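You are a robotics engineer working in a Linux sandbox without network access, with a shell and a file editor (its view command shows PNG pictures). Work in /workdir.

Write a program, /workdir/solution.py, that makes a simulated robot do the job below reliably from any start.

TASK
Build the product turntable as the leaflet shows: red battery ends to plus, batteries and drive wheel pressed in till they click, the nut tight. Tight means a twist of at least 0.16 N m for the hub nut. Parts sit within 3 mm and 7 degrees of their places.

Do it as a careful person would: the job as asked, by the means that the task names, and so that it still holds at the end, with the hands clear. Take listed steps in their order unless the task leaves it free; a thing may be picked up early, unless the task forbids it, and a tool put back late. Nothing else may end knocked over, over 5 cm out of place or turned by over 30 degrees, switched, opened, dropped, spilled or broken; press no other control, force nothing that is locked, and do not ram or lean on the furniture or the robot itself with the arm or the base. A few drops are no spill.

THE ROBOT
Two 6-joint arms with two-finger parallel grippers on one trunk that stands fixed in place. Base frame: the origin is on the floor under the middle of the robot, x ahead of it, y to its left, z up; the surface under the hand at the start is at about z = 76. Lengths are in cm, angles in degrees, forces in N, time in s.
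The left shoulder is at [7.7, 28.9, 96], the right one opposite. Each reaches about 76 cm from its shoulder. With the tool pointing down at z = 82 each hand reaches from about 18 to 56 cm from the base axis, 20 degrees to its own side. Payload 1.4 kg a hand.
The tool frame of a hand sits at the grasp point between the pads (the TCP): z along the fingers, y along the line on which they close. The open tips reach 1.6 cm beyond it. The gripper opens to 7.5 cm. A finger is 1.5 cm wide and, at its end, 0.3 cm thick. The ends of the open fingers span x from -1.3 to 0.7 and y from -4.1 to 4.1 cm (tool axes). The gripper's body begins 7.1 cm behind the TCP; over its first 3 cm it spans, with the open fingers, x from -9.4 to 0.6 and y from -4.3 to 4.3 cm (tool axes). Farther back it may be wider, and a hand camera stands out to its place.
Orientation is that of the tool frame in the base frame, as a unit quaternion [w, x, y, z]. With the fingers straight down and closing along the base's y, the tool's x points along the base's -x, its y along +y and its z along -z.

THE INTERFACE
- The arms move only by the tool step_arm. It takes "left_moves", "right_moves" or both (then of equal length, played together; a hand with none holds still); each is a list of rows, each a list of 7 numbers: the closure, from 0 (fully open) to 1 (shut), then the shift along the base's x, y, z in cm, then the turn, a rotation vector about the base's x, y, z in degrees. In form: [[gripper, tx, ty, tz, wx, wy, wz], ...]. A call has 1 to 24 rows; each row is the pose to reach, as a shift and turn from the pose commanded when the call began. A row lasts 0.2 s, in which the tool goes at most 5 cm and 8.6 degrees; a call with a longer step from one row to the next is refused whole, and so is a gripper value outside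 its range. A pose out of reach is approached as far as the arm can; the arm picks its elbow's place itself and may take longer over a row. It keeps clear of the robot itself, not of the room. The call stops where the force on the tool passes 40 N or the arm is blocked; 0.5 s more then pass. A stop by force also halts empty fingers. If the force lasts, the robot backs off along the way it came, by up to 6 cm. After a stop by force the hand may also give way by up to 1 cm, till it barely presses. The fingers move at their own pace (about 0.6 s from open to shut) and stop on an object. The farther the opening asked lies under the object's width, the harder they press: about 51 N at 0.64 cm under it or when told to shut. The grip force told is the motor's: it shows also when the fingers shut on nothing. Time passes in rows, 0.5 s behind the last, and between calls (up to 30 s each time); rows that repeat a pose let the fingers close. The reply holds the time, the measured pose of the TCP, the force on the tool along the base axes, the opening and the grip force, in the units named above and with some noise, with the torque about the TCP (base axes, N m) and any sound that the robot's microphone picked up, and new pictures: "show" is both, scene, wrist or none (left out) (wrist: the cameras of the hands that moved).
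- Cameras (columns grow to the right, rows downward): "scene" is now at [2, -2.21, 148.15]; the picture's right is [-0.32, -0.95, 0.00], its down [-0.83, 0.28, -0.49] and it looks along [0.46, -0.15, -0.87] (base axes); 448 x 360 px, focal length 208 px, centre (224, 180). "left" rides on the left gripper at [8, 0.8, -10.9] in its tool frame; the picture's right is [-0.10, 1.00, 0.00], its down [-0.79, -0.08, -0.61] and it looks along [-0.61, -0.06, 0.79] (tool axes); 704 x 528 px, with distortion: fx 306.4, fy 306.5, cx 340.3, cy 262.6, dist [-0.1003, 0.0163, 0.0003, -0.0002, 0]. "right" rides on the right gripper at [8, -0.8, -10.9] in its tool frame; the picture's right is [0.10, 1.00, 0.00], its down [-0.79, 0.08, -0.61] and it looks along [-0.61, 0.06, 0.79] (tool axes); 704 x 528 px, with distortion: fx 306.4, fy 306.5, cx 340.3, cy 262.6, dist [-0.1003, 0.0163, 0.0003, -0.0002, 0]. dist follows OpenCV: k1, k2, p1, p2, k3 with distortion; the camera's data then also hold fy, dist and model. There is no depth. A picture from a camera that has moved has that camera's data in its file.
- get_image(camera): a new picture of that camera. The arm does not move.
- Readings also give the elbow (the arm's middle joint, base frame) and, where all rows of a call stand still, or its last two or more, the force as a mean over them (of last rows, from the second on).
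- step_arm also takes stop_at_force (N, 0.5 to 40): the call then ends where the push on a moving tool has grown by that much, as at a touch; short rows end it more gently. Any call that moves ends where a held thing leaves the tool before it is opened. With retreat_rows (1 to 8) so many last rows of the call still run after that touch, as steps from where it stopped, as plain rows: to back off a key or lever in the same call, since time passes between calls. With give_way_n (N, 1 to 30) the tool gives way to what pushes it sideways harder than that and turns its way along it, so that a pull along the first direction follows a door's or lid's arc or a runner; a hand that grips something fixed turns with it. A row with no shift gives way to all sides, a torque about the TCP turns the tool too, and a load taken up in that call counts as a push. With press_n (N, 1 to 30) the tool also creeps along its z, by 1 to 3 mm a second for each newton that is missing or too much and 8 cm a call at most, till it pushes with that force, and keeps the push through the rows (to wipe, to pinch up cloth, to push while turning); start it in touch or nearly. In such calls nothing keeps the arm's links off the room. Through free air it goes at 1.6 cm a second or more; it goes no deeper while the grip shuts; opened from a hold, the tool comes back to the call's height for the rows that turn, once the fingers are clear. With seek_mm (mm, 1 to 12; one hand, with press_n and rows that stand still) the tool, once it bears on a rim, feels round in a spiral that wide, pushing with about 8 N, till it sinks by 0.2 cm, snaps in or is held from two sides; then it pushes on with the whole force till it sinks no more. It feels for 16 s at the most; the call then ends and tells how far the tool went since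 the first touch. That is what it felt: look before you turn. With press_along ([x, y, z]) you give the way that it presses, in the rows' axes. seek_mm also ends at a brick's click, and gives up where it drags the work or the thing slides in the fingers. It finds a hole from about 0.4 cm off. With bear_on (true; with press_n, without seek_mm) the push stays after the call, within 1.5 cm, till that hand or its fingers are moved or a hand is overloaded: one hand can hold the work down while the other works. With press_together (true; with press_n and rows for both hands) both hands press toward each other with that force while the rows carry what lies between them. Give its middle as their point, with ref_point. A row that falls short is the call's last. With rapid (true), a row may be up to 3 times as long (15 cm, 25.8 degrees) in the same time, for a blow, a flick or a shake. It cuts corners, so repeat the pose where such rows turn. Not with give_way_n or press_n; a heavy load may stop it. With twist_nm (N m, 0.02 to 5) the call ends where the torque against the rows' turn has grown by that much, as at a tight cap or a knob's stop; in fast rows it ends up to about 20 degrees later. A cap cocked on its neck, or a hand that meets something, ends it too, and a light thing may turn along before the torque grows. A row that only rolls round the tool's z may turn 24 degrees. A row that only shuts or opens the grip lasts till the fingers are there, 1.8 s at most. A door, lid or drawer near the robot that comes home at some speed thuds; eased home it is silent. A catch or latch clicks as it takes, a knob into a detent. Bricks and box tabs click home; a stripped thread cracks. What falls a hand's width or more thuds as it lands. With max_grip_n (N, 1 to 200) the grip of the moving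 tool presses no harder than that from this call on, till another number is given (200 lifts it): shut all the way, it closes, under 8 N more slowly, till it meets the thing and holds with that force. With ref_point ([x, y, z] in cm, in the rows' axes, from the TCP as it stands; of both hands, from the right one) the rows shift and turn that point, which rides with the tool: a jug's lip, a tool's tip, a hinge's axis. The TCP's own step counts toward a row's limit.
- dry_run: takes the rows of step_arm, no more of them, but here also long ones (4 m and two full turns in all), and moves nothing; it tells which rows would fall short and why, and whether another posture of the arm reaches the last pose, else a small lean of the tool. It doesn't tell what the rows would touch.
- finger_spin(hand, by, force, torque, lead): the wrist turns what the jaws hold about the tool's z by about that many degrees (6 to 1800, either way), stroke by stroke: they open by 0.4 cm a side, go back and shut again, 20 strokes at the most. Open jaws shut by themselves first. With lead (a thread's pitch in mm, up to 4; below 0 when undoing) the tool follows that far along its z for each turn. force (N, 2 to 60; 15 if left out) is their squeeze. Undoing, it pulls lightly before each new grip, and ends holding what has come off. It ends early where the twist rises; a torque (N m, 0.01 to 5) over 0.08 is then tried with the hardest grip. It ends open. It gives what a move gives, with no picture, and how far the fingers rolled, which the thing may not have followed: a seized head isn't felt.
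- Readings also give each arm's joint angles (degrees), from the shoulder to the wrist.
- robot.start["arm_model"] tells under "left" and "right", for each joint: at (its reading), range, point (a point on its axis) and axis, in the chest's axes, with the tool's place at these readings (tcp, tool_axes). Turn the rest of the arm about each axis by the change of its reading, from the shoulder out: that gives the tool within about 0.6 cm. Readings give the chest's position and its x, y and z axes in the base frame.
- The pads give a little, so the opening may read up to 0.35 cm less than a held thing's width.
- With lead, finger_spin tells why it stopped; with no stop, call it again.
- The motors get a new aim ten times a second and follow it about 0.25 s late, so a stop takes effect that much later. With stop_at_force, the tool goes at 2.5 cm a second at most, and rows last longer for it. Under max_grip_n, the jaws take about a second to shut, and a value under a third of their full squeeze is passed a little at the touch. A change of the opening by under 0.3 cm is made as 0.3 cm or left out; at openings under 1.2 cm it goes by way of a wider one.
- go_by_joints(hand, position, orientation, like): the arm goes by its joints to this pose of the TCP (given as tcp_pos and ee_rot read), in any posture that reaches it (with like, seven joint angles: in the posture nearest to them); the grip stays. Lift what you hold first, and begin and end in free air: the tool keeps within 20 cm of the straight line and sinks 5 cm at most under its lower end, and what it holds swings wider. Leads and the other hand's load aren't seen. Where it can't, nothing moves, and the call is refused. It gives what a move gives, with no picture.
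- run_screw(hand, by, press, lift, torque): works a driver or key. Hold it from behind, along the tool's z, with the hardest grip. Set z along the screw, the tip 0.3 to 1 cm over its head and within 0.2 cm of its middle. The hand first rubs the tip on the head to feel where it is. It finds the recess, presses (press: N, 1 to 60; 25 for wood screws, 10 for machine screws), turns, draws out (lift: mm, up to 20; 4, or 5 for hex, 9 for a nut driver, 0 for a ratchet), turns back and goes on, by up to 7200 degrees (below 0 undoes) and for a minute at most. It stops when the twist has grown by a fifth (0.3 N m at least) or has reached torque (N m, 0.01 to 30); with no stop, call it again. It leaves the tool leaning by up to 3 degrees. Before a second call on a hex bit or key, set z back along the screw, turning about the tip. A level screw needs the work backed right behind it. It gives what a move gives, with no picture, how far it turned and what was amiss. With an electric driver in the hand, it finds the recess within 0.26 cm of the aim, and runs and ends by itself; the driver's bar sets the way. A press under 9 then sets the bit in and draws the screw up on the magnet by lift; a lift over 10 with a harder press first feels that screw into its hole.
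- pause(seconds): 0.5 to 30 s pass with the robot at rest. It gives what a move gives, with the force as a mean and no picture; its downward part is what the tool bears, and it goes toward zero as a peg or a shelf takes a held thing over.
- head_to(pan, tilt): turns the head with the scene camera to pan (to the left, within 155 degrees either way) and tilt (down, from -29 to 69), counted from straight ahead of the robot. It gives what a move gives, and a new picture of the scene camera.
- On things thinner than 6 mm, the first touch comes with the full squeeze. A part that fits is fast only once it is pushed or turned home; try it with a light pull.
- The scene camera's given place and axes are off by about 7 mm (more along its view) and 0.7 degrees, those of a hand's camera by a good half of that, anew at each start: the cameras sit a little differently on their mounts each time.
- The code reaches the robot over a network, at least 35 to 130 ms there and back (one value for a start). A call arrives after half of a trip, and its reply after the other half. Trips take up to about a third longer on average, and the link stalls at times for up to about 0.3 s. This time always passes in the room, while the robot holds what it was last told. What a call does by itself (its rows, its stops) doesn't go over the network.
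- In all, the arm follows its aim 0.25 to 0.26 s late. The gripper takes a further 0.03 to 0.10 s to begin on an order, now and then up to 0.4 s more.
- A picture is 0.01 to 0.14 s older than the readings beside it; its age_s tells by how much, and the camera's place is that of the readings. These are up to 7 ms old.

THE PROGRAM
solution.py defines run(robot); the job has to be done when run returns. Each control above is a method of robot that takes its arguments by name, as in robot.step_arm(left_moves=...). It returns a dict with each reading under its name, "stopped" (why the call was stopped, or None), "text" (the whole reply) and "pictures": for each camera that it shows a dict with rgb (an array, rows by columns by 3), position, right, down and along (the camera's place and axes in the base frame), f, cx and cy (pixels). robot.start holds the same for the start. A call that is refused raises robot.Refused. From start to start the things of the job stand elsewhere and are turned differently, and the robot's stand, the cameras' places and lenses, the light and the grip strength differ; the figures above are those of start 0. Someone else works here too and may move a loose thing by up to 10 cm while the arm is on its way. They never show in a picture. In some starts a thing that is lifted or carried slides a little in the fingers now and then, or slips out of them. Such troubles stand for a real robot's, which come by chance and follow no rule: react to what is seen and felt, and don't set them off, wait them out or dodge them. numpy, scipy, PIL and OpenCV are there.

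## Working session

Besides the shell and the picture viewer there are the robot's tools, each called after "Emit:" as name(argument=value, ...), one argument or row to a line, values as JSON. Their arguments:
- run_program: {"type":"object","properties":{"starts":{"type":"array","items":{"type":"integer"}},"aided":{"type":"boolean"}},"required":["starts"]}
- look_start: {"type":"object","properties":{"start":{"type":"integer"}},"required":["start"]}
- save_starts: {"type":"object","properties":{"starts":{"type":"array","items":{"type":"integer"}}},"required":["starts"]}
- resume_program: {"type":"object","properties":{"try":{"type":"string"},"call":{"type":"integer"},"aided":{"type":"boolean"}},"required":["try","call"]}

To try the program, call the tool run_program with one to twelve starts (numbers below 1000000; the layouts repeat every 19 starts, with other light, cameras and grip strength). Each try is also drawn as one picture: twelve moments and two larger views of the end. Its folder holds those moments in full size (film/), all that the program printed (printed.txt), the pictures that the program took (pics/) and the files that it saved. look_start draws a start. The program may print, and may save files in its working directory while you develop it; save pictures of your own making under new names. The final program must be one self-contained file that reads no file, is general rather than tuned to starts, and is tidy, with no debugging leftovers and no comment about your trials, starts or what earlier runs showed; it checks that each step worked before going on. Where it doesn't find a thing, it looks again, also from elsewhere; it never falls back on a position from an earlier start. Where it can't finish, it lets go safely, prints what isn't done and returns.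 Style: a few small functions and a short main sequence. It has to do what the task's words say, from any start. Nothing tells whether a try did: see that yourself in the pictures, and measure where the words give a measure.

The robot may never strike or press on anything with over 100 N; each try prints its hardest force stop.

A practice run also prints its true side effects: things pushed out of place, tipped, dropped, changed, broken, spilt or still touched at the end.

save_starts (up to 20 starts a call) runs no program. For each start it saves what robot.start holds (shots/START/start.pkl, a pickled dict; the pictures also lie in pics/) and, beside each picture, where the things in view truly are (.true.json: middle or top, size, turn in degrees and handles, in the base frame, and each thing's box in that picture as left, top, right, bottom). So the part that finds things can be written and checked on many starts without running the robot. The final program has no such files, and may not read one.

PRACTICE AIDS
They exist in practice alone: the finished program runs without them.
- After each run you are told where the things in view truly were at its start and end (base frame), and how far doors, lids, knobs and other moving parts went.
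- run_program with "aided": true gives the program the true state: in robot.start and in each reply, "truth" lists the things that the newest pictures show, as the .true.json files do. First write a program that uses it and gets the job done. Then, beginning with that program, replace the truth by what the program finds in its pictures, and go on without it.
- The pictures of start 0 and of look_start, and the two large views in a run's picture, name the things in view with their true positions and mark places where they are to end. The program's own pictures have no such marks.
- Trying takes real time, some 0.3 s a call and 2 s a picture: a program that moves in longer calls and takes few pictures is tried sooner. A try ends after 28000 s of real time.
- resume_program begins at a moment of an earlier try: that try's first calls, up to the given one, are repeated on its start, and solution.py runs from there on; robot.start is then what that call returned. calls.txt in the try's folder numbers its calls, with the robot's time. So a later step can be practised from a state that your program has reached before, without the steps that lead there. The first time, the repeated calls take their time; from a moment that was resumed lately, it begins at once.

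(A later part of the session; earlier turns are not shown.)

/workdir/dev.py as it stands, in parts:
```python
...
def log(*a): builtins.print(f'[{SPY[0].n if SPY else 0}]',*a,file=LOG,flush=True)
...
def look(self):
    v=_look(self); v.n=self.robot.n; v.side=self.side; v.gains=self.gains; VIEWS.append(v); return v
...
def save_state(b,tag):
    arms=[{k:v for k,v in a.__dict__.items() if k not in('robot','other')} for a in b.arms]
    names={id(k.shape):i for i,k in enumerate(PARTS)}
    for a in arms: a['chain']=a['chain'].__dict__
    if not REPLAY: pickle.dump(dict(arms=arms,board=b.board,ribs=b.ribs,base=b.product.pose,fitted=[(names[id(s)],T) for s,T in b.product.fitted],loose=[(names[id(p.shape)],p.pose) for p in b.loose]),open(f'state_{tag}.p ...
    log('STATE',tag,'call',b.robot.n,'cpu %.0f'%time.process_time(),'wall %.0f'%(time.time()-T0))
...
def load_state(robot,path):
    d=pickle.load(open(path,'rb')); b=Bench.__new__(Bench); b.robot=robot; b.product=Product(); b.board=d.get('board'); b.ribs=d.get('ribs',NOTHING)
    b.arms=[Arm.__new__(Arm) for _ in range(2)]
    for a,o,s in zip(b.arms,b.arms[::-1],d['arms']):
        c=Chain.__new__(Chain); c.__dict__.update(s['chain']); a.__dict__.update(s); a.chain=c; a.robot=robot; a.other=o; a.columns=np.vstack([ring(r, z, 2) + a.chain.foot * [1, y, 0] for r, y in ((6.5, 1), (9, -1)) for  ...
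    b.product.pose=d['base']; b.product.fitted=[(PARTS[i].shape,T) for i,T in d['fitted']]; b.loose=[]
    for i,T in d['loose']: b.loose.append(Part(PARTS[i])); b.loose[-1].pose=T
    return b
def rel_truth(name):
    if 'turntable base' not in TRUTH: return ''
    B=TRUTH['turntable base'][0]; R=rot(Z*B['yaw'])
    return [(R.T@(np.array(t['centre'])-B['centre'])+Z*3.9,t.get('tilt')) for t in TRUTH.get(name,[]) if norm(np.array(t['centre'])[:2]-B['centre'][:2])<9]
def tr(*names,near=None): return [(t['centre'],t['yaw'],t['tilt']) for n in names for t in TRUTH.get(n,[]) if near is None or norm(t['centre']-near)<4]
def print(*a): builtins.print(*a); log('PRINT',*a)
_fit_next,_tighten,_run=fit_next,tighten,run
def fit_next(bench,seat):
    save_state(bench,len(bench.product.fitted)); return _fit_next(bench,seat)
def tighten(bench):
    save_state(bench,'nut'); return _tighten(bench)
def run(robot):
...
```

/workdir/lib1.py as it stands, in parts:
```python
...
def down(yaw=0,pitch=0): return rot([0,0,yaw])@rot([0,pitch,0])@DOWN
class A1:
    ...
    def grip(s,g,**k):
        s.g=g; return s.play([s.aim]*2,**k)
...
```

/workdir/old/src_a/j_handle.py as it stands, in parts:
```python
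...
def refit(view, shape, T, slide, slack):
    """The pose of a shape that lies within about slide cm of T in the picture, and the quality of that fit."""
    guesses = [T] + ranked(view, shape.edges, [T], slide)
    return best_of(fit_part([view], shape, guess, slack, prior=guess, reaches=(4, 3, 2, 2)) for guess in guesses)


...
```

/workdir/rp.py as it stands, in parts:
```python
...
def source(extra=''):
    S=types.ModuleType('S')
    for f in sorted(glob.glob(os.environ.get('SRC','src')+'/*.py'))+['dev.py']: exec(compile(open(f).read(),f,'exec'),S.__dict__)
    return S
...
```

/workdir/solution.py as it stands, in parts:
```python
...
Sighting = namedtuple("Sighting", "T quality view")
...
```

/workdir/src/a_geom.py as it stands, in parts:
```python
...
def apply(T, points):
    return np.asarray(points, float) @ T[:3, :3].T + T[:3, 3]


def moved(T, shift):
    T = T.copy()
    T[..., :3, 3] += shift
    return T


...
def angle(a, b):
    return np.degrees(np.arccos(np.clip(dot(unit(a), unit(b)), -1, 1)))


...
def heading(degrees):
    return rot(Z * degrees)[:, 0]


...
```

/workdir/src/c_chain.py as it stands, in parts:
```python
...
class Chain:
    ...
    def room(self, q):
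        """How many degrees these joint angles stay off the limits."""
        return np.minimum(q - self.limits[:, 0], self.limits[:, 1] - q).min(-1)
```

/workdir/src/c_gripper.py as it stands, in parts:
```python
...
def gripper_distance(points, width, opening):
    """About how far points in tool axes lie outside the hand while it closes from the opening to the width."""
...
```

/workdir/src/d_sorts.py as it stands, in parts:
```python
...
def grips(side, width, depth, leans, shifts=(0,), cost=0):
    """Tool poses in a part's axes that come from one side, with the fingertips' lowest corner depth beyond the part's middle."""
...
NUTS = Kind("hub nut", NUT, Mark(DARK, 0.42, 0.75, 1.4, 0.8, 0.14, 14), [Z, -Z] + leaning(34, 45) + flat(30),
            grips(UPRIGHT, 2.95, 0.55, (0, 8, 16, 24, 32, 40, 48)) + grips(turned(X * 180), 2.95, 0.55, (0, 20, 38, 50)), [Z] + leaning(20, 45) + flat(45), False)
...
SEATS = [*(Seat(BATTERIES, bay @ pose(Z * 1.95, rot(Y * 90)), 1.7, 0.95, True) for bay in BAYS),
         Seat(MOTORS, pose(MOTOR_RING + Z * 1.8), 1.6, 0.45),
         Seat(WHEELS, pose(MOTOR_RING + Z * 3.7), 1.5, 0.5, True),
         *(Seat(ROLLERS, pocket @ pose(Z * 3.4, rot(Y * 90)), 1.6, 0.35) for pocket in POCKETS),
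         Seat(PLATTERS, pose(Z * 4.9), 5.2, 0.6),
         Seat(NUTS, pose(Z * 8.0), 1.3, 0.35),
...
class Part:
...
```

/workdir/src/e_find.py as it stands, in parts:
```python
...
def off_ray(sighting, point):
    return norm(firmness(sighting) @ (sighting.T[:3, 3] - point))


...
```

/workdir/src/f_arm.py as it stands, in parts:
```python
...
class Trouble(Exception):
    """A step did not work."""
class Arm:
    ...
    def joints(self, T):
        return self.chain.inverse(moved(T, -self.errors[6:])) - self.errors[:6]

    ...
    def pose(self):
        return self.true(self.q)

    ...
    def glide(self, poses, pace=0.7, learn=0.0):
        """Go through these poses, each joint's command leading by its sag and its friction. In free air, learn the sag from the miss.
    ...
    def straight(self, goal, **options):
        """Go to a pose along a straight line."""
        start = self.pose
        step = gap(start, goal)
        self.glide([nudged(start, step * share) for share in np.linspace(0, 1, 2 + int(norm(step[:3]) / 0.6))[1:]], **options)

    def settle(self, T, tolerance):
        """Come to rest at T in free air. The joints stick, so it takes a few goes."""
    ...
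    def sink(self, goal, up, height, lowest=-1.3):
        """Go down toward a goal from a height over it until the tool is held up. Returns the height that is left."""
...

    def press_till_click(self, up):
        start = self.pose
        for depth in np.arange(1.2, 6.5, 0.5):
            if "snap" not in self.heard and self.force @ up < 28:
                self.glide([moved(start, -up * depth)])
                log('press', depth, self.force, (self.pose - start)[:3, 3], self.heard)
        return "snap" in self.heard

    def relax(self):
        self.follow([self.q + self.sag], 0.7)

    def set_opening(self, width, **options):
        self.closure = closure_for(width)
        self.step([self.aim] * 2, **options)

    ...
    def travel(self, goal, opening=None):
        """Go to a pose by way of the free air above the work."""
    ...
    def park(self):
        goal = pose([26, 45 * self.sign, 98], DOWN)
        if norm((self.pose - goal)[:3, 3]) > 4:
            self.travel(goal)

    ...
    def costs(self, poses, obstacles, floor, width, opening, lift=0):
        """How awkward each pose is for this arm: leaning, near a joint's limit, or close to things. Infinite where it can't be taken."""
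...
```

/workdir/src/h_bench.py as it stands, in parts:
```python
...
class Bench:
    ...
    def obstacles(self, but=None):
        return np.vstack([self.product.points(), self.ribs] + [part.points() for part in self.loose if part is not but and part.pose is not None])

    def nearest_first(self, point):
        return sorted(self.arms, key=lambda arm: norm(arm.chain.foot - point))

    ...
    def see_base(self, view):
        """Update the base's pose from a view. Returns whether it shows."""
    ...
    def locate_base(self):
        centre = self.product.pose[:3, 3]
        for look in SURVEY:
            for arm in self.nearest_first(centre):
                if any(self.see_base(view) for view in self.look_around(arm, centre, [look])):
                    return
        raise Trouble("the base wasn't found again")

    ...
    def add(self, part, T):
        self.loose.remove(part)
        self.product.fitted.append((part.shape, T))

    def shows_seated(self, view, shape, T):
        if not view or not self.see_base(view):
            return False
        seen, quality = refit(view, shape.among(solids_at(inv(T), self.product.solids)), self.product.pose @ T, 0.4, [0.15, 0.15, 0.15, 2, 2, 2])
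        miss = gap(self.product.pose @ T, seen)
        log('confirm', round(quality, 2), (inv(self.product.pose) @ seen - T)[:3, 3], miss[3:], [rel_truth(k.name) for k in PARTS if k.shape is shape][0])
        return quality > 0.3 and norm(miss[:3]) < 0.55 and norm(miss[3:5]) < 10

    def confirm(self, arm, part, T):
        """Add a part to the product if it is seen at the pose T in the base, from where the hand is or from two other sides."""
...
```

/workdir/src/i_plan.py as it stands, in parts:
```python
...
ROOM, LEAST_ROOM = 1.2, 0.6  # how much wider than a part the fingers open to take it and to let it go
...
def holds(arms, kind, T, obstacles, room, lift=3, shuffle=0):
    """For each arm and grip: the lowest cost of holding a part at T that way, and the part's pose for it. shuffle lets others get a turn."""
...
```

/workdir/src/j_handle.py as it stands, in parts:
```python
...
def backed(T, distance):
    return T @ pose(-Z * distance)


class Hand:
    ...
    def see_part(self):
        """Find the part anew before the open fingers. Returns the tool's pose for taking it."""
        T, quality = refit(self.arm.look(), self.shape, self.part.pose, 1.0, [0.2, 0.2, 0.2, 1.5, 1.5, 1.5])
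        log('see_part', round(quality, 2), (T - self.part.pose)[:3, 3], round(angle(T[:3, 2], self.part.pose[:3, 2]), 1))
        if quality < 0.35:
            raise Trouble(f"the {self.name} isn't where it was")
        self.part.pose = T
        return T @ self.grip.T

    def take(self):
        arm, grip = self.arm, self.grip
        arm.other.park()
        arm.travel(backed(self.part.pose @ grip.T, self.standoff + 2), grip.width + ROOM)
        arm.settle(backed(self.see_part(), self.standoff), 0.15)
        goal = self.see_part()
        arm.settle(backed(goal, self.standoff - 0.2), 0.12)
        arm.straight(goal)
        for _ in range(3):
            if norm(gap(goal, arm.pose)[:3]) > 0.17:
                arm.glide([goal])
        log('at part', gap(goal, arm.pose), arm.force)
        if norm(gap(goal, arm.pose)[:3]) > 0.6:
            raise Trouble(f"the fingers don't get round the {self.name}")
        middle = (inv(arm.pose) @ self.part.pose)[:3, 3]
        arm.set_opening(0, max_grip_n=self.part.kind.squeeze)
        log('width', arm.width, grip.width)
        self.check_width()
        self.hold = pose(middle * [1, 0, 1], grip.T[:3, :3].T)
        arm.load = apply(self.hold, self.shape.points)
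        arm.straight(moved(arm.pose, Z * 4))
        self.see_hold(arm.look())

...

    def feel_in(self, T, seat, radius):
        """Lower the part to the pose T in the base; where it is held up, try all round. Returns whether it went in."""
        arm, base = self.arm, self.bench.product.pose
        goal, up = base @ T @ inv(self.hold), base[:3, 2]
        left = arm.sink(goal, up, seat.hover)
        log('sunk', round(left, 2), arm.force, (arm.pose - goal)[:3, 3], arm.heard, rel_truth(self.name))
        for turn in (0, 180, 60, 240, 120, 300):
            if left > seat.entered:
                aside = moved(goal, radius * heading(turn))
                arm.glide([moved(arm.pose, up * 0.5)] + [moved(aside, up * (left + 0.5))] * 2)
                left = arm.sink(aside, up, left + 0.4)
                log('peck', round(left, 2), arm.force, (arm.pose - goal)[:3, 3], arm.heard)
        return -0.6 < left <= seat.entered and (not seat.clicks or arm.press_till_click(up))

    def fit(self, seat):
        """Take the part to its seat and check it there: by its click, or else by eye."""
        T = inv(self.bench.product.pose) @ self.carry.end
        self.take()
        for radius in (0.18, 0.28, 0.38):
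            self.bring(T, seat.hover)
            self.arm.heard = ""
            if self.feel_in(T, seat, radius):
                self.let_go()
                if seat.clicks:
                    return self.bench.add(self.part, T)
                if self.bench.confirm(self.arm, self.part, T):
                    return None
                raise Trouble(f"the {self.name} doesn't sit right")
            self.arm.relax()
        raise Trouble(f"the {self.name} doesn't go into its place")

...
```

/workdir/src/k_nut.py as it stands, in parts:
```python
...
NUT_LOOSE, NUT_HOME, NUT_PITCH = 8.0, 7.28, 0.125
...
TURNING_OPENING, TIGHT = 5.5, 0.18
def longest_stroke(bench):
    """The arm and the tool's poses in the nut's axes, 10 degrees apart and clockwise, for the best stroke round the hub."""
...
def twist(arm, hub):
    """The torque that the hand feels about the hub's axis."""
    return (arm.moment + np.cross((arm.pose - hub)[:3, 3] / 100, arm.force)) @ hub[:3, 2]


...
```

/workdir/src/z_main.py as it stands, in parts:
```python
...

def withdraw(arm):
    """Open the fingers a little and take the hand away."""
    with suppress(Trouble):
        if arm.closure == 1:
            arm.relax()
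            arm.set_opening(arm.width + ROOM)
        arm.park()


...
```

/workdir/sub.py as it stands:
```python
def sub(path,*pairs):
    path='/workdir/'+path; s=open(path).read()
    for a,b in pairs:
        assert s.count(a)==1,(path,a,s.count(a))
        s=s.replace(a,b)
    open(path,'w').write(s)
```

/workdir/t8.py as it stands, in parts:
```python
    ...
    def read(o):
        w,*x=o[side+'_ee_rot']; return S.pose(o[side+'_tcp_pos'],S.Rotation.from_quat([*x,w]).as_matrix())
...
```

```bash
cd /workdir && python - <<'E'
from sub import sub
sub('src/f_arm.py',
("""    def press_till_click(self, up):""","""    def rub(self, centre, radius):
        \"\"\"Feel round a pose in a spiral, out and in again.\"\"\"
        self.glide([moved(centre, heading(50 * row) * radius * min(1, (row + 2) / 14, (22 - row) / 3)) for row in range(23)], pace=1.5)

    def press_till_click(self, up):"""))
sub('src/j_handle.py',
("""        for turn in (0, 180, 60, 240, 120, 300):
            if left > seat.entered:
                aside = moved(goal, radius * heading(turn))
                arm.glide([moved(arm.pose, up * 0.5)] + [moved(aside, up * (left + 0.5))] * 2)
                left = arm.sink(aside, up, left + 0.4)
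                log('peck', round(left, 2), arm.force, (arm.pose - goal)[:3, 3], arm.heard)
""","""        for radius in (0.3, 0.5, 0.7):
            if left > seat.entered:
                arm.rub(moved(goal, up * (left - 0.45)), radius)
                log('rubbed', arm.force, (arm.pose - goal)[:3, 3])
                left = arm.sink(goal, up, left - 0.45)
                log('rub', round(left, 2), arm.force, (arm.pose - goal)[:3, 3], arm.heard, rel_truth(self.name), tr('turntable base'))
"""),
("def feel_in(self, T, seat, radius):","def feel_in(self, T, seat):"),
("where it is held up, try all round.","where it is held up, feel round."),
("for radius in (0.18, 0.28, 0.38):","for _ in range(3):"),
("self.feel_in(T, seat, radius)","self.feel_in(T, seat)"),
("T, quality = refit(self.arm.look(), self.shape, self.part.pose, 1.0, [0.2, 0.2, 0.2, 1.5, 1.5, 1.5])","T, quality = refit(self.arm.look(), self.shape, self.part.pose, 1.2, [0.3, 0.3, 0.3, 2, 2, 2])"),
)
sub('src/h_bench.py',
("""        return quality > 0.3 and norm(miss[:3]) < 0.55 and norm(miss[3:5]) < 10""",
"""        return quality > 0.3 and off_ray(Sighting(seen, quality, view), apply(self.product.pose, T[:3, 3])) < 0.3 and norm(miss[3:5]) < 10"""))
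s=open('src/k_nut.py').read()
s=s[:s.index('def tighten')]+'''class Wrench:
    """Turns the nut stroke by stroke, and keeps count of the turns and of the twists felt while the nut ran free."""

    def __init__(self, bench):
        self.bench, self.turns, self.free = bench, 0, {}

    def nut(self):
        return pose(Z * max(NUT_HOME, NUT_LOOSE - self.turns * NUT_PITCH))

    def stroke(self, arm, hub, poses):
        """Turn the gripped nut through one stroke. Returns True as soon as it has twisted back twice running."""
        stride, firm = 3 if self.turns < 4.5 else 1, 0
        for first in range(1, len(poses), stride):
            steps, free = poses[first:first + stride], self.free.setdefault((arm.side, (first - 1) // 3), [])
            arm.glide(moved(hub, -Z * (0.45 if self.turns < 1.5 else 0.1)) @ steps, pace=2)
            self.turns += len(steps) / 36
            log('tw', round(self.turns, 2), round(twist(arm, hub), 2), len(free) and round(np.median(free), 2), arm.force)
            if free and twist(arm, hub) > np.median(free) + TIGHT:
                firm += 1
            else:
                firm = 0
                free.append(twist(arm, hub))
            if firm == 2:
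                return True
        return False

    def turn_till_tight(self):
        bench, product, tight = self.bench, self.bench.product, False
        arm, poses = longest_stroke(bench)
        log('stroke', arm.side, len(poses), round(angle(poses[0][:3, 2], -Z)))
        arm.other.park()
        arm.travel(product.pose @ pose(Z * (NUT_LOOSE + 3.5)) @ poses[0], TURNING_OPENING)
        while not tight:
            if self.turns > 9:
                raise Trouble("the hub nut doesn't get tight")
            if not bench.see_base(arm.look()):
                raise Trouble("the base isn't where it was")
            hub = product.pose @ self.nut()
            arm.straight(hub @ poses[0])
            arm.settle(hub @ poses[0], 0.15)
            arm.set_opening(0, max_grip_n=38)
            if not 2.4 < arm.width < 3.2:
                raise Trouble("the hub nut isn't between the fingers")
            tight = self.stroke(arm, hub, poses)
            log('turns %.2f' % self.turns, arm.width, tr('hub nut', 'turntable base'))
            arm.relax()
            arm.set_opening(TURNING_OPENING)
            arm.glide([backed(arm.pose, 3)] if tight else moved(hub, Z) @ poses[::-1], pace=3, learn=0.3)
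        return arm
'''
open('src/k_nut.py','w').write(s)
s=open('src/z_main.py').read()
a,b=s.index('def withdraw'),s.index('def run')
s=s[:a]+'''def free_hand(arm):
    """Open fingers that are shut, and take the hand away."""
    with suppress(Trouble):
        if arm.closure == 1:
            arm.relax()
            arm.set_opening(arm.width + ROOM)
        arm.park()


def tighten(bench, seat):
    """Tighten the nut that has been put on, and see that it has run down. If it has come off instead, put it on again."""
    wrench = Wrench(bench)
    for _ in range(4):
        try:
            arm = wrench.turn_till_tight()
            if bench.confirm(arm, bench.take_back(NUTS), pose(Z * NUT_HOME)):
                return
            raise Trouble("the hub nut is stiff but not seen down on the hub")
        except Trouble as trouble:
            print(f"Trying again: {trouble}.")
            for arm in bench.arms:
                free_hand(arm)
            bench.locate_base()
            nut, arm = bench.take_back(NUTS), bench.nearest_first(bench.product.pose[:3, 3])[0]
            if not bench.confirm(arm, nut, wrench.nut()):
                wrench.turns = 0
                if not bench.confirm(arm, nut, seat.T):
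                    fit_next(bench, seat)
    raise Trouble("the hub nut could not be tightened")


'''+s[b:]
s=s.replace('tighten(bench)\n            to_do','tighten(bench, to_do[0])\n            to_do').replace('withdraw(arm)','free_hand(arm)')
open('src/z_main.py','w').write(s)
sub('src/h_bench.py',("""    def shows_seated(""","""    def take_back(self, kind):
        \"\"\"The one part of this kind, counted as loose again if it was the last to be fitted.\"\"\"
        if self.product.fitted[-1][0] is kind.shape:
            self.loose.append(Part(kind))
            self.loose[-1].pose = self.product.pose @ self.product.fitted.pop()[1]
        return next(part for part in self.loose if part.kind is kind)

    def shows_seated("""))
sub('dev.py',("""def tighten(bench):
    save_state(bench,'nut'); return _tighten(bench)""","""def tighten(bench,seat):
    save_state(bench,'nut'); return _tighten(bench,seat)"""))
E
(python t30.py 23 30 21 > v/p1.txt &) ; python t30.py 29 31 37; sleep 15; cat v/p1.txt
```

```text
29 10 bat:l26(1.8+8.9)@34/20 bat:l44(12.2+4.6)@48/45 mot>:l27(1.4+1.4)@32/35 rol:l12(1.9+14.2)@35/45 rol:l1(4.3+14.5)@51/48 rol>:l2(2.7+1.5)@45/27 rol:l0(1.0+7.5)@30/20 turn:l110@32 pli:r3(2.3+2.3)@45/45 59s
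31 12 bat:l48(1.0+3.3)@30/31 bat:r21(0.9+3.6)@11/10 rol:r0(0.2+5.4)@14/10 rol:l0(0.1+5.4)@0/10 rol>:r3(1.8+1.9)@35/35 rol:r0(0.0+5.4)@0/10 turn:r180@0 11s
37 18 bat:r59(1.2+5.9)@1/10 bat:r17(0.3+3.4)@10/14 rol:r0(0.2+5.4)@10/10 rol>:l3(1.9+1.9)@35/35 rol:r0(0.0+5.4)@0/10 rol:r0(1.8+5.4)@40/10 turn:r180@0 8s
23 4 bat>:l78(2.1+1.5)@19/21 bat:l42(2.3+3.4)@45/45 bat>:l3(2.0+2.3)@41/45 bat:r17(0.3+3.4)@10/14 mot>:r14(1.2+1.4)@33/35 rol:r0(1.8+11.2)@40/30 rol:l0(0.0+5.4)@1/10 rol>:l9(3.6+1.9)@35/35 rol:r0(0.0+5.4)@0/10 turn:l120@24 pli:r0(3.4+4.4)@54/63 54s
```

```bash
cd /workdir && sleep 20; cat v/p1.txt | tail -2; cat > t36.py <<'E'
from dv import *
S=source(); Z=S.Z
def why(b,T,grip,arm,obs,floor,room,lift):
    P=T@grip.T; c=arm.costs(P[None],obs,floor,grip.width,grip.width+room,lift)[0]
    d=S.gripper_distance(S.apply(S.inv(P),obs),grip.width,grip.width+room); i=d.argmin()
    return f"cost {c:.1f} lean {S.angle(P[:3,2],-Z):.0f} room {arm.chain.room(arm.joints(P)):.0f} clear {d[i]:.2f} at base {S.apply(S.inv(b.product.pose),obs[i])} tool {S.apply(S.inv(P),obs[i])}"
for s in sys.argv[1:]:
    b=S.load_state(None,f'runs/030_start{s}/state_1.pkl')
    for seat in S.SEATS[:7]:
        part=[p for p in b.loose if p.kind is seat.kind][0]; obs=b.obstacles(part); T=b.product.pose@seat.T
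        h=S.holds(b.arms,seat.kind,T,obs,S.LEAST_ROOM,seat.hover+.5); w=h.costs.argmin(); a,g=divmod(w,len(seat.kind.grips))
        print(s,seat.kind.name,a,g,why(b,h.poses[w],seat.kind.grips[g],b.arms[a],obs,0,S.LEAST_ROOM,seat.hover+.5))
        b.add(part,seat.T)
E
python t36.py 30 29
```

```text
30 11 bat>:l18(0.0+0.0)@2/0 bat>:l18(0.0+0.0)@0/0 bat:l54(0.1+3.5)@10/14 bat:l54(0.1+3.5)@10/14 mot>:l26(0.7+2.4)@25/46 rol:l0(0.0+5.4)@1/10 rol:l0(0.0+5.4)@2/10 rol:l0(0.3+5.4)@15/10 turn:l180@0 46s
21 2 bat:r12(2.5+3.6)@30/22 bat:l48(1.0+3.3)@29/31 rol:r0(0.3+5.4)@10/10 rol:l0(0.0+5.4)@2/10 rol:l0(0.4+5.4)@16/10 turn:r180@0 3s
30 battery 1 14 cost 2.6 lean 22 room 39 clear 0.27 at base [0.19 0.57 7.88] tool [-0.73  3.14 -3.87]
30 battery 1 11 cost 2.8 lean 31 room 57 clear 0.29 at base [-0.28 -3.22  1.25] tool [1.04 0.62 1.9 ]
30 motor 1 4 cost 1.5 lean 12 room 23 clear 0.32 at base [7.22 0.26 1.69] tool [-0.52 -1.24  2.17]
30 drive wheel 0 4 cost 0.0 lean 0 room 27 clear 0.58 at base [5.6  1.16 2.85] tool [0.38 1.16 2.4 ]
30 roller 0 0 cost 5.4 lean 10 room 34 clear 0.09 at base [2.83 6.8  2.93] tool [0.78 1.32 1.94]
30 roller 0 0 cost 5.4 lean 10 room 54 clear 0.09 at base [-7.33 -0.71  2.93] tool [0.78 1.32 1.94]
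30 roller 0 0 cost 5.4 lean 10 room 53 clear 0.09 at base [ 1.71 -4.71  2.93] tool [0.78 1.05 1.94]
29 battery 0 42 cost 3.4 lean 45 room 31 clear 0.34 at base [-0.49  0.35  7.88] tool [-4.45 -2.36 -1.92]
29 battery 1 11 cost 2.8 lean 31 room 40 clear 0.29 at base [-0.28 -3.22  1.25] tool [1.04 0.62 1.9 ]
29 motor 1 4 cost 1.6 lean 12 room 11 clear 0.32 at base [ 6.42 -1.19  1.69] tool [-0.7  -1.19  2.13]
29 drive wheel 1 6 cost 0.4 lean 16 room 12 clear 0.72 at base [6.36 1.16 2.85] tool [-0.8   1.16  2.41]
29 roller 1 0 cost 11.8 lean 40 room 22 clear -0.08 at base [2.6  4.23 2.93] tool [0.53 1.05 1.77]
29 roller 0 0 cost 6.6 lean 10 room 11 clear 0.09 at base [-7.06 -0.71  2.93] tool [0.78 1.05 1.94]
29 roller 0 0 cost 7.5 lean 20 room 37 clear 0.02 at base [ 2.88 -6.47  2.93] tool [ 0.63 -1.05  1.87]
```

Emit:
run_program(
  starts=[42,48,49,50,41,56,40,44],
  aided=true,
)

```text
start 42: the program ran to its end; ended at 1243 s after 666 calls; force stops 0; side effects: none; picture: runs/032_start42/film.png
truly, at the start (base frame, cm): turntable base middle [50.6, 1.5, 80.7], turned -91.0 degrees; roller middle [39.2, 23.1, 77.8], turned 163.0 degrees; roller middle [45.4, 16.6, 78.4], turned -94.0 degrees; roller middle [52.7, 10.8, 77.7], turned 144.0 degrees; motor middle [34.9, 1.8, 77.2], turned -92.0 degrees; platter middle [50.4, -24.4, 78.2], turned -173.0 degrees; plinth middle [68.4, -1.9, 78.7], turned -75.0 degrees; battery middle [67.8, 10.8, 77.3], turned 167.0 degrees; battery middle [57.3, 22.1, 77.5], turned -160.0 degrees; drive wheel middle [47.9, 24.3, 77.3], turned -177.0 degrees; hub nut middle [62.6, 27.0, 77.5], turned -121.0 degrees; ribbed parts board middle [51.7, 16.5, 77.2], turned -91.0 degrees; birch work board middle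 [52.5, -0.8, 76.4], turned -91.0 degrees
truly, at the end (base frame, cm): turntable base middle [50.9, 1.4, 80.7], turned -91.0 degrees; roller middle [45.0, 16.6, 78.4], turned -94.0 degrees; roller middle [52.7, 10.8, 77.7], turned 159.0 degrees; motor middle [34.9, 1.8, 77.2], turned -92.0 degrees; platter middle [50.5, -24.5, 78.2], turned -173.0 degrees; plinth middle [68.5, -2.0, 78.7], turned -75.0 degrees; battery middle [75.1, 6.9, 76.7], turned 109.0 degrees; battery middle [53.6, 2.6, 78.9], turned -88.0 degrees; drive wheel middle [48.0, 24.2, 77.3], turned -177.0 degrees; hub nut middle [62.7, 27.0, 77.5], turned -121.0 degrees; ribbed parts board middle [51.3, 16.5, 77.2], turned -90.0 degrees; mobile phone middle [65.3, -60.5, 108.4], turned -112.0 degrees; table tripod middle [70.1, -52.8, 94.2], turned -90.0 degrees
truly, parts that move: right mouse button slides from 0 (shut) to 1 (open) mm: -0 at the start, -0 to -0 on the way, -0 at the end; mouse wheel turns from 0 (shut) to 360 (open) degrees: -0 at the start, -0 to -0 on the way, -0 at the end
Trying again: the base isn't where it was.
Trying again: the battery doesn't go into its place.
Trying again: the left arm doesn't get to its aim.
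Trying again: the battery doesn't go into its place.
Trying again: the battery doesn't go into its place.
Trying again: no arm can take the battery to its place.
Trying again: no arm can take the battery to its place.
Trying again: no arm can take the battery to its place.
Trying again: no arm can take the battery to its place.
Trying again: no arm can take the battery to its place.
Trying again: no arm can take the battery to its place.
Trying again: no arm can take the battery to its place.
Trying again: no arm can take the battery to its place.
Trying again: no arm can take the battery to its place.
Trying again: no arm can take the battery to its place.
Stopped: the battery could not be fitted. Not done: battery, motor, drive wheel, roller, roller, roller, platter, hub nut, plinth.

start 48: the program ran to its end; ended at 2076 s after 1149 calls; force stops 0; side effects: none; picture: runs/032_start48/film.png
truly, at the start (base frame, cm): turntable base middle [51.8, 2.8, 80.7], turned -86.0 degrees; roller middle [51.3, 13.2, 77.7], turned -17.0 degrees; roller middle [55.6, 24.4, 77.8], turned -50.0 degrees; motor middle [46.3, 31.5, 77.2], turned 2.0 degrees; platter middle [46.5, -23.6, 78.2], turned -43.0 degrees; plinth middle [66.7, -9.6, 78.9], turned -8.0 degrees; battery middle [38.5, 2.2, 77.3], turned 19.0 degrees; battery middle [66.6, 4.0, 77.5], turned 31.0 degrees; drive wheel middle [50.8, 25.9, 77.3], turned -86.0 degrees; hub nut middle [37.9, 9.3, 76.9], turned 70.0 degrees; birch work board middle [54.0, 0.7, 76.4], turned -86.0 degrees
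truly, at the end (base frame, cm): turntable base middle [52.0, 2.8, 80.7], turned -85.0 degrees; roller middle [68.7, 18.1, 76.9], turned 80.0 degrees; roller middle [51.3, 13.2, 77.7], turned -17.0 degrees; roller middle [55.7, 24.4, 77.8], turned -50.0 degrees; motor middle [53.1, -3.0, 79.6], turned 134.0 degrees; platter middle [46.4, -23.7, 78.2], turned -43.0 degrees; plinth middle [66.7, -9.6, 78.9], turned -8.0 degrees; battery middle [54.6, 4.2, 78.8], turned -85.0 degrees; battery middle [49.2, 3.7, 78.7], turned -85.0 degrees; drive wheel middle [63.1, -5.8, 77.3], turned 178.0 degrees; hub nut middle [37.9, 9.3, 76.9], turned 70.0 degrees; ribbed parts board middle [51.9, 17.8, 77.2], turned -86.0 degrees; mobile phone middle [65.3, -60.5, 108.4], turned -112.0 degrees
truly, parts that move: right mouse button slides from 0 (shut) to 1 (open) mm: -0 at the start, -0 to -0 on the way, -0 at the end; mouse wheel turns from 0 (shut) to 360 (open) degrees: -0 at the start, -0 to -0 on the way, -0 at the end; left mouse button slides from 0 (shut) to 1 (open) mm: -0 at the start, -0 to -0 on the way, -0 at the end; camera swivel arm turns from -90 (shut) to 90 (open) degrees: -0 at the start, -0 to -0 on the way, -0 at the end; camera head turns from -45 (shut) to 45 (open) degrees: -0 at the start, -0 to -0 on the way, -0 at the end
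Trying again: the left arm was stopped: stopped in row 1 (left hand): the held thing left the tool; the commanded pose is now the measured one.
Trying again: the drive wheel doesn't go into its place.
Trying again: the drive wheel doesn't go into its place.
Trying again: the drive wheel doesn't go into its place.
Trying again: the drive wheel doesn't go into its place.
Trying again: the drive wheel doesn't go into its place.
Trying again: the drive wheel doesn't go into its place.
Trying again: the drive wheel doesn't go into its place.
Trying again: no arm can take the drive wheel to its place.
Trying again: no arm can take the drive wheel to its place.
Stopped: the drive wheel could not be fitted. Not done: drive wheel, roller, roller, roller, platter, hub nut, plinth.

start 49: the program ran to its end; ended at 765 s after 328 calls; force stops 0; side effects: none; picture: runs/032_start49/film.png
truly, at the start (base frame, cm): turntable base middle [35.3, 2.2, 80.7], turned -91.0 degrees; roller middle [23.1, 7.4, 77.8], turned -165.0 degrees; roller middle [31.0, 16.9, 78.6], turned -160.0 degrees; roller middle [30.5, 24.8, 77.8], turned -22.0 degrees; motor middle [20.0, 27.3, 77.2], turned -93.0 degrees; platter middle [41.4, -21.0, 78.2], turned 0.0 degrees; plinth middle [53.4, 7.0, 78.7], turned -50.0 degrees; battery middle [42.2, 27.4, 77.5], turned 134.0 degrees; battery middle [49.1, 23.0, 77.5], turned 173.0 degrees; drive wheel middle [36.2, 25.3, 77.3], turned -91.0 degrees; hub nut middle [53.1, 17.7, 76.9], turned 71.0 degrees; ribbed parts board middle [36.6, 17.2, 77.2], turned -91.0 degrees; birch work board middle [37.3, -0.1, 76.4], turned -91.0 degrees; demonstration ear block middle [51.5, 53.4, 78.1], turned -90.0 degrees; turntable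 leaflet middle [68.9, 8.1, 89.3], turned -93.0 degrees
truly, at the end (base frame, cm): turntable base middle [35.3, 2.2, 80.7], turned -91.0 degrees; roller middle [23.1, 7.3, 77.8], turned -165.0 degrees; motor middle [45.7, 10.1, 78.1], turned 180.0 degrees; platter middle [41.4, -21.0, 78.2], turned 0.0 degrees; plinth middle [53.4, 7.0, 78.7], turned -50.0 degrees; battery middle [38.0, 3.4, 78.7], turned -91.0 degrees; battery middle [32.7, 3.4, 78.7], turned -91.0 degrees; drive wheel middle [38.8, 24.0, 77.3], turned -88.0 degrees; hub nut middle [53.1, 17.7, 76.9], turned 71.0 degrees; table tripod middle [55.1, -52.8, 94.2], turned -90.0 degrees; mobile phone middle [50.3, -60.5, 108.4], turned -112.0 degrees; pocket camera middle [55.0, -55.1, 109.4], turned -112.0 degrees; demonstration ear block middle [51.5, 53.4, 78.1], turned -90.0 degrees; camera swivel arm middle [55.6, -53.5, 114.3], turned to -0.0 degrees (shut -90.0, open 90.0); camera head middle [55.3, -54.6, 114.6], turned to -0.0 degrees (shut -45.0, open 45.0); ribbed parts board middle [36.6, 17.2, 77.2], turned -91.0 degrees
truly, parts that move: camera swivel arm turns from -90 (shut) to 90 (open) degrees: -0 at the start, -0 to -0 on the way, -0 at the end; right mouse button slides from 0 (shut) to 1 (open) mm: -0 at the start, -0 to -0 on the way, -0 at the end; camera head turns from -45 (shut) to 45 (open) degrees: -0 at the start, -0 to -0 on the way, -0 at the end
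Trying again: the motor isn't where it was.
Trying again: the motor isn't where it was.
Trying again: the motor isn't where it was.
Trying again: the motor isn't where it was.
Trying again: the motor isn't where it was.
Trying again: the motor isn't where it was.
Trying again: the motor isn't where it was.
Trying again: the motor isn't where it was.
Trying again: the motor isn't where it was.
Stopped: the motor could not be fitted. Not done: motor, drive wheel, roller, roller, roller, platter, hub nut, plinth.

start 50: the program ran to its end; ended at 1536 s after 930 calls; force stops 2, the hardest at 42 N; side effects: none; picture: runs/032_start50/film.png
truly, at the start (base frame, cm): turntable base middle [34.4, -8.7, 80.7], turned -91.0 degrees; roller middle [23.1, 3.6, 77.8], turned 18.0 degrees; roller middle [36.1, 4.0, 78.5], turned -29.0 degrees; roller middle [28.8, 12.3, 77.7], turned 163.0 degrees; motor middle [22.6, -1.0, 78.4], turned -61.0 degrees; platter middle [40.6, -35.4, 78.2], turned -141.0 degrees; plinth middle [51.6, -12.2, 78.8], turned 117.0 degrees; battery middle [49.9, 9.2, 77.5], turned 2.0 degrees; battery middle [49.2, 1.8, 77.5], turned 98.0 degrees; drive wheel middle [39.2, 12.6, 77.3], turned 167.0 degrees; hub nut middle [22.5, 19.0, 76.7], turned 60.0 degrees; birch work board middle [36.3, -11.0, 76.4], turned -91.0 degrees; ribbed parts board middle [35.8, 6.3, 77.2], turned -91.0 degrees; turntable leaflet middle [69.3, -5.8, 89.3], turned -83.0 degrees
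truly, at the end (base frame, cm): turntable base middle [34.8, -8.5, 80.7], turned -98.0 degrees; motor middle [34.0, -14.4, 79.2], turned -12.0 degrees; platter middle [34.8, -8.5, 81.7], turned -30.0 degrees; plinth middle [34.8, -8.4, 83.8], turned 55.0 degrees; hub nut middle [34.8, -8.5, 84.1], turned 158.0 degrees; demonstration ear block middle [51.5, 43.4, 78.1], turned -90.0 degrees; table tripod middle [55.1, -62.7, 94.2], turned -90.0 degrees; mobile phone middle [50.3, -70.4, 108.4], turned -112.0 degrees; birch work board middle [36.4, -11.0, 76.4], turned -91.0 degrees; camera cable middle [66.4, -58.1, 89.2]; ribbed parts board middle [35.8, 6.1, 77.2], turned -92.0 degrees
truly, parts that move: camera swivel arm turns from -90 (shut) to 90 (open) degrees: -0 at the start, -0 to -0 on the way, -0 at the end; right mouse button slides from 0 (shut) to 1 (open) mm: -0 at the start, -0 to -0 on the way, -0 at the end; mouse wheel turns from 0 (shut) to 360 (open) degrees: -0 at the start, -0 to -0 on the way, -0 at the end; left mouse button slides from 0 (shut) to 1 (open) mm: -0 at the start, -0 to -0 on the way, -0 at the end
Trying again: the left arm was stopped: stopped in row 2 (left hand): the force on the tool passed its limit at 40 N (the readings are from after the stop); the commanded pose is now the measured one.
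Trying again: the fingers don't get round the drive wheel.
Trying again: the drive wheel isn't held as it should be.
The turntable is built.

start 41: the program did not end by itself; ended at 737 s after 413 calls; force stops 0; side effects: none; picture: runs/032_start41/film.png
truly, at the start (base frame, cm): turntable base middle [41.8, -16.1, 80.7], turned -169.0 degrees; roller middle [59.0, -13.9, 77.8], turned -65.0 degrees; roller middle [50.7, 9.1, 77.7], turned 172.0 degrees; roller middle [42.3, -6.7, 77.8], turned -2.0 degrees; motor middle [29.7, -2.0, 77.2], turned 86.0 degrees; platter middle [43.1, -41.1, 78.2], turned -112.0 degrees; plinth middle [61.8, -27.4, 78.9], turned 143.0 degrees; battery middle [59.9, -6.0, 77.5], turned 150.0 degrees; battery middle [38.9, 13.1, 77.5], turned -168.0 degrees; drive wheel middle [46.0, 11.3, 77.3], turned -90.0 degrees; hub nut middle [58.2, 11.4, 77.5], turned 1.0 degrees; birch work board middle [47.5, -14.0, 76.4], turned -90.0 degrees; ribbed parts board middle [46.5, 3.2, 77.2], turned -90.0 degrees; demonstration ear block middle [61.5, 38.4, 78.1], turned -90.0 degrees
truly, at the end (base frame, cm): turntable base middle [41.8, -16.1, 80.7], turned -169.0 degrees; roller middle [59.0, -13.9, 77.8], turned -65.0 degrees; roller middle [37.0, -3.5, 77.8], turned 117.0 degrees; roller middle [51.5, -5.2, 77.8], turned -121.0 degrees; motor middle [36.0, -17.3, 79.2], turned -93.0 degrees; platter middle [43.1, -41.1, 78.2], turned -112.0 degrees; plinth middle [61.8, -27.4, 78.9], turned 143.0 degrees; battery middle [42.4, -13.2, 78.8], turned -170.0 degrees; battery middle [43.5, -18.5, 78.8], turned -169.0 degrees; drive wheel middle [36.0, -17.3, 80.5], turned 15.0 degrees; hub nut middle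 [58.2, 11.4, 77.5], turned 1.0 degrees; ribbed parts board middle [46.5, 3.2, 77.2], turned -90.0 degrees; birch work board middle [47.5, -14.0, 76.4], turned -90.0 degrees; turntable leaflet middle [80.4, -12.2, 89.3], turned -97.0 degrees; demonstration ear block middle [61.5, 38.4, 78.1], turned -90.0 degrees
truly, parts that move: right mouse button slides from 0 (shut) to 1 (open) mm: -0 at the start, -0 to -0 on the way, -0 at the end
Trying again: the left arm doesn't get to its aim.
Trying again: the right arm was stopped: out of reach.
Trying again: the right arm was stopped: out of reach.
Trying again: the right arm was stopped: out of reach.
Trying again: the right arm doesn't get to its aim.
Trying again: the right arm doesn't get to its aim.

start 56: the program ran to its end; ended at 1758 s after 948 calls; force stops 0; side effects: none; picture: runs/032_start56/film.png
truly, at the start (base frame, cm): turntable base middle [40.5, -11.8, 80.7], turned -90.0 degrees; roller middle [59.3, 2.2, 77.0], turned 91.0 degrees; roller middle [36.2, -3.1, 77.8], turned -171.0 degrees; roller middle [39.5, 8.6, 77.7], turned -178.0 degrees; motor middle [26.7, 13.0, 78.0], turned 123.0 degrees; platter middle [34.6, -35.1, 78.2], turned 35.0 degrees; plinth middle [52.8, -27.3, 78.9], turned -53.0 degrees; battery middle [33.1, 11.8, 77.5], turned 112.0 degrees; battery middle [54.9, -14.2, 77.5], turned -129.0 degrees; drive wheel middle [39.0, 12.1, 77.3], turned 1.0 degrees; hub nut middle [56.6, 14.8, 77.1], turned 105.0 degrees; birch work board middle [42.5, -14.0, 76.4], turned -90.0 degrees; ribbed parts board middle [41.5, 3.2, 77.2], turned -90.0 degrees; demonstration ear block middle [56.5, 38.4, 78.1], turned -90.0 degrees
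truly, at the end (base frame, cm): turntable base middle [40.6, -11.8, 80.7], turned -90.0 degrees; roller middle [59.3, 2.2, 77.0], turned 91.0 degrees; roller middle [36.2, -3.1, 77.8], turned -171.0 degrees; roller middle [39.5, 8.6, 77.7], turned -178.0 degrees; motor middle [41.1, -18.1, 79.6], turned 56.0 degrees; platter middle [34.6, -35.1, 78.2], turned 35.0 degrees; plinth middle [52.8, -27.3, 78.9], turned -53.0 degrees; battery middle [43.3, -10.5, 78.7], turned -89.0 degrees; battery middle [37.9, -10.6, 78.8], turned -90.0 degrees; drive wheel middle [38.4, 14.6, 77.1], turned 1.0 degrees; hub nut middle [56.6, 14.9, 77.1], turned 108.0 degrees; demonstration ear block middle [56.5, 38.4, 78.1], turned -90.0 degrees; birch work board middle [42.5, -14.0, 76.4], turned -90.0 degrees; table tripod middle [60.1, -67.8, 94.2], turned -90.0 degrees; mobile phone middle [55.3, -75.5, 108.4], turned -112.0 degrees; pocket camera middle [60.0, -70.1, 109.4], turned -112.0 degrees
truly, parts that move: right mouse button slides from 0 (shut) to 1 (open) mm: -0 at the start, -0 to -0 on the way, -0 at the end
Trying again: the right arm doesn't get to its aim.
Trying again: the drive wheel doesn't go into its place.
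Trying again: the drive wheel doesn't go into its place.
Trying again: the drive wheel doesn't go into its place.
Trying again: the fingers don't get round the drive wheel.
Trying again: the drive wheel doesn't go into its place.
Trying again: the drive wheel doesn't go into its place.
Trying again: the drive wheel isn't where it was.
Trying again: the left arm doesn't get to its aim.
Trying again: the drive wheel doesn't go into its place.
Trying again: the drive wheel doesn't go into its place.
Stopped: the drive wheel could not be fitted. Not done: drive wheel, roller, roller, roller, platter, hub nut, plinth.

start 40: the program did not end by itself; ended at 1151 s after 705 calls; force stops 0; side effects: none; picture: runs/032_start40/film.png
truly, at the start (base frame, cm): turntable base middle [40.5, -4.4, 80.7], turned -90.0 degrees; roller middle [46.6, 17.3, 77.8], turned 163.0 degrees; roller middle [39.1, 7.6, 78.6], turned -1.0 degrees; roller middle [37.6, 11.2, 78.4], turned -88.0 degrees; motor middle [28.4, -4.0, 78.4], turned 11.0 degrees; platter middle [38.0, -29.4, 78.2], turned 12.0 degrees; plinth middle [58.7, -17.7, 78.6], turned 13.0 degrees; battery middle [51.6, 12.0, 78.3], turned 162.0 degrees; battery middle [56.0, -0.6, 77.5], turned -51.0 degrees; drive wheel middle [41.2, 18.7, 77.3], turned -90.0 degrees; hub nut middle [27.1, 8.4, 77.1], turned -14.0 degrees; ribbed parts board middle [41.7, 10.6, 77.2], turned -90.0 degrees; birch work board middle [42.5, -6.7, 76.4], turned -90.0 degrees
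truly, at the end (base frame, cm): turntable base middle [41.0, -4.9, 80.7], turned -90.0 degrees; roller middle [46.7, 17.2, 77.8], turned 163.0 degrees; roller middle [39.5, 4.3, 77.8], turned 9.0 degrees; roller middle [39.5, 10.2, 78.4], turned -89.0 degrees; motor middle [28.4, -4.0, 78.4], turned 11.0 degrees; platter middle [38.1, -29.4, 78.2], turned 12.0 degrees; plinth middle [58.8, -17.7, 78.6], turned 14.0 degrees; battery middle [43.7, -3.7, 78.7], turned -90.0 degrees; battery middle [61.4, -10.9, 76.7], turned -66.0 degrees; drive wheel middle [41.3, 18.6, 77.3], turned -90.0 degrees; hub nut middle [27.1, 8.4, 77.1], turned -15.0 degrees; ribbed parts board middle [43.4, 9.6, 77.2], turned -90.0 degrees; turntable leaflet middle [78.8, 11.6, 89.3], turned -85.0 degrees; birch work board middle [42.6, -6.8, 76.4], turned -90.0 degrees; table tripod middle [60.1, -57.8, 94.2], turned -90.0 degrees; mobile phone middle [55.3, -65.5, 108.4], turned -112.0 degrees
truly, parts that move: camera head turns from -45 (shut) to 45 (open) degrees: -0 at the start, -0 to -0 on the way, -0 at the end; camera swivel arm turns from -90 (shut) to 90 (open) degrees: -0 at the start, -0 to -0 on the way, -0 at the end; right mouse button slides from 0 (shut) to 1 (open) mm: -0 at the start, -0 to -0 on the way, -0 at the end; mouse wheel turns from 0 (shut) to 360 (open) degrees: -0 at the start, -0 to -0 on the way, -0 at the end; ear plug case lid turns from 0 (shut) to 170 (open) degrees: 26 at the start, 26 to 26 on the way, 26 at the end; left mouse button slides from 0 (shut) to 1 (open) mm: -0 at the start, -0 to -0 on the way, -0 at the end
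Trying again: the battery doesn't go into its place.
Trying again: the battery doesn't go into its place.
Trying again: the base isn't where it was.
Trying again: the base isn't where it was.
Trying again: the battery isn't held as it should be.
Trying again: the base isn't where it was.
Trying again: the base isn't where it was.
Trying again: the left arm doesn't get to its aim.

start 44: the program did not end by itself; ended at 587 s after 385 calls; force stops 0; side effects: none; picture: runs/032_start44/film.png
truly, at the start (base frame, cm): turntable base middle [45.4, -1.7, 80.7], turned -85.0 degrees; roller middle [60.3, 12.0, 77.8], turned -47.0 degrees; roller middle [45.7, 11.0, 78.5], turned 68.0 degrees; roller middle [49.3, 13.1, 78.6], turned -113.0 degrees; motor middle [59.1, 18.4, 78.4], turned -172.0 degrees; platter middle [43.4, -26.8, 78.2], turned 97.0 degrees; plinth middle [60.5, -13.7, 78.9], turned 132.0 degrees; battery middle [34.6, -7.3, 77.5], turned 88.0 degrees; battery middle [47.3, -12.9, 77.5], turned -3.0 degrees; drive wheel middle [43.9, 21.4, 77.3], turned -85.0 degrees; hub nut middle [58.2, 24.8, 77.5], turned -24.0 degrees; ribbed parts board middle [45.1, 13.3, 77.2], turned -85.0 degrees; birch work board middle [47.5, -3.8, 76.4], turned -85.0 degrees
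truly, at the end (base frame, cm): turntable base middle [45.4, -1.7, 80.7], turned -85.0 degrees; roller middle [40.3, -5.1, 80.2], turned 33.0 degrees; roller middle [44.9, 4.2, 80.2], turned 95.0 degrees; roller middle [51.0, -4.1, 80.2], turned -23.0 degrees; motor middle [46.0, -7.7, 79.2], turned 156.0 degrees; platter middle [43.4, -26.8, 78.2], turned 97.0 degrees; plinth middle [60.6, -13.7, 78.9], turned 132.0 degrees; battery middle [48.0, -0.3, 78.7], turned -85.0 degrees; battery middle [42.6, -0.8, 78.8], turned -85.0 degrees; drive wheel middle [46.0, -7.7, 80.5], turned -159.0 degrees; hub nut middle [58.2, 24.8, 77.5], turned -24.0 degrees; birch work board middle [47.6, -3.8, 76.4], turned -85.0 degrees; demonstration ear block middle [61.5, 48.4, 78.1], turned -90.0 degrees; ribbed parts board middle [45.1, 13.3, 77.2], turned -85.0 degrees; table tripod middle [65.1, -57.8, 94.2], turned -90.0 degrees; right mouse button middle [79.8, -40.4, 78.5], slid to -0.0 (shut 0.0, open 0.1)
truly, parts that move: right mouse button slides from 0 (shut) to 1 (open) mm: -0 at the start, -0 to -0 on the way, -0 at the end; mouse wheel turns from 0 (shut) to 360 (open) degrees: -0 at the start, -0 to -0 on the way, -0 at the end
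Trying again: the fingers don't get round the roller.
```

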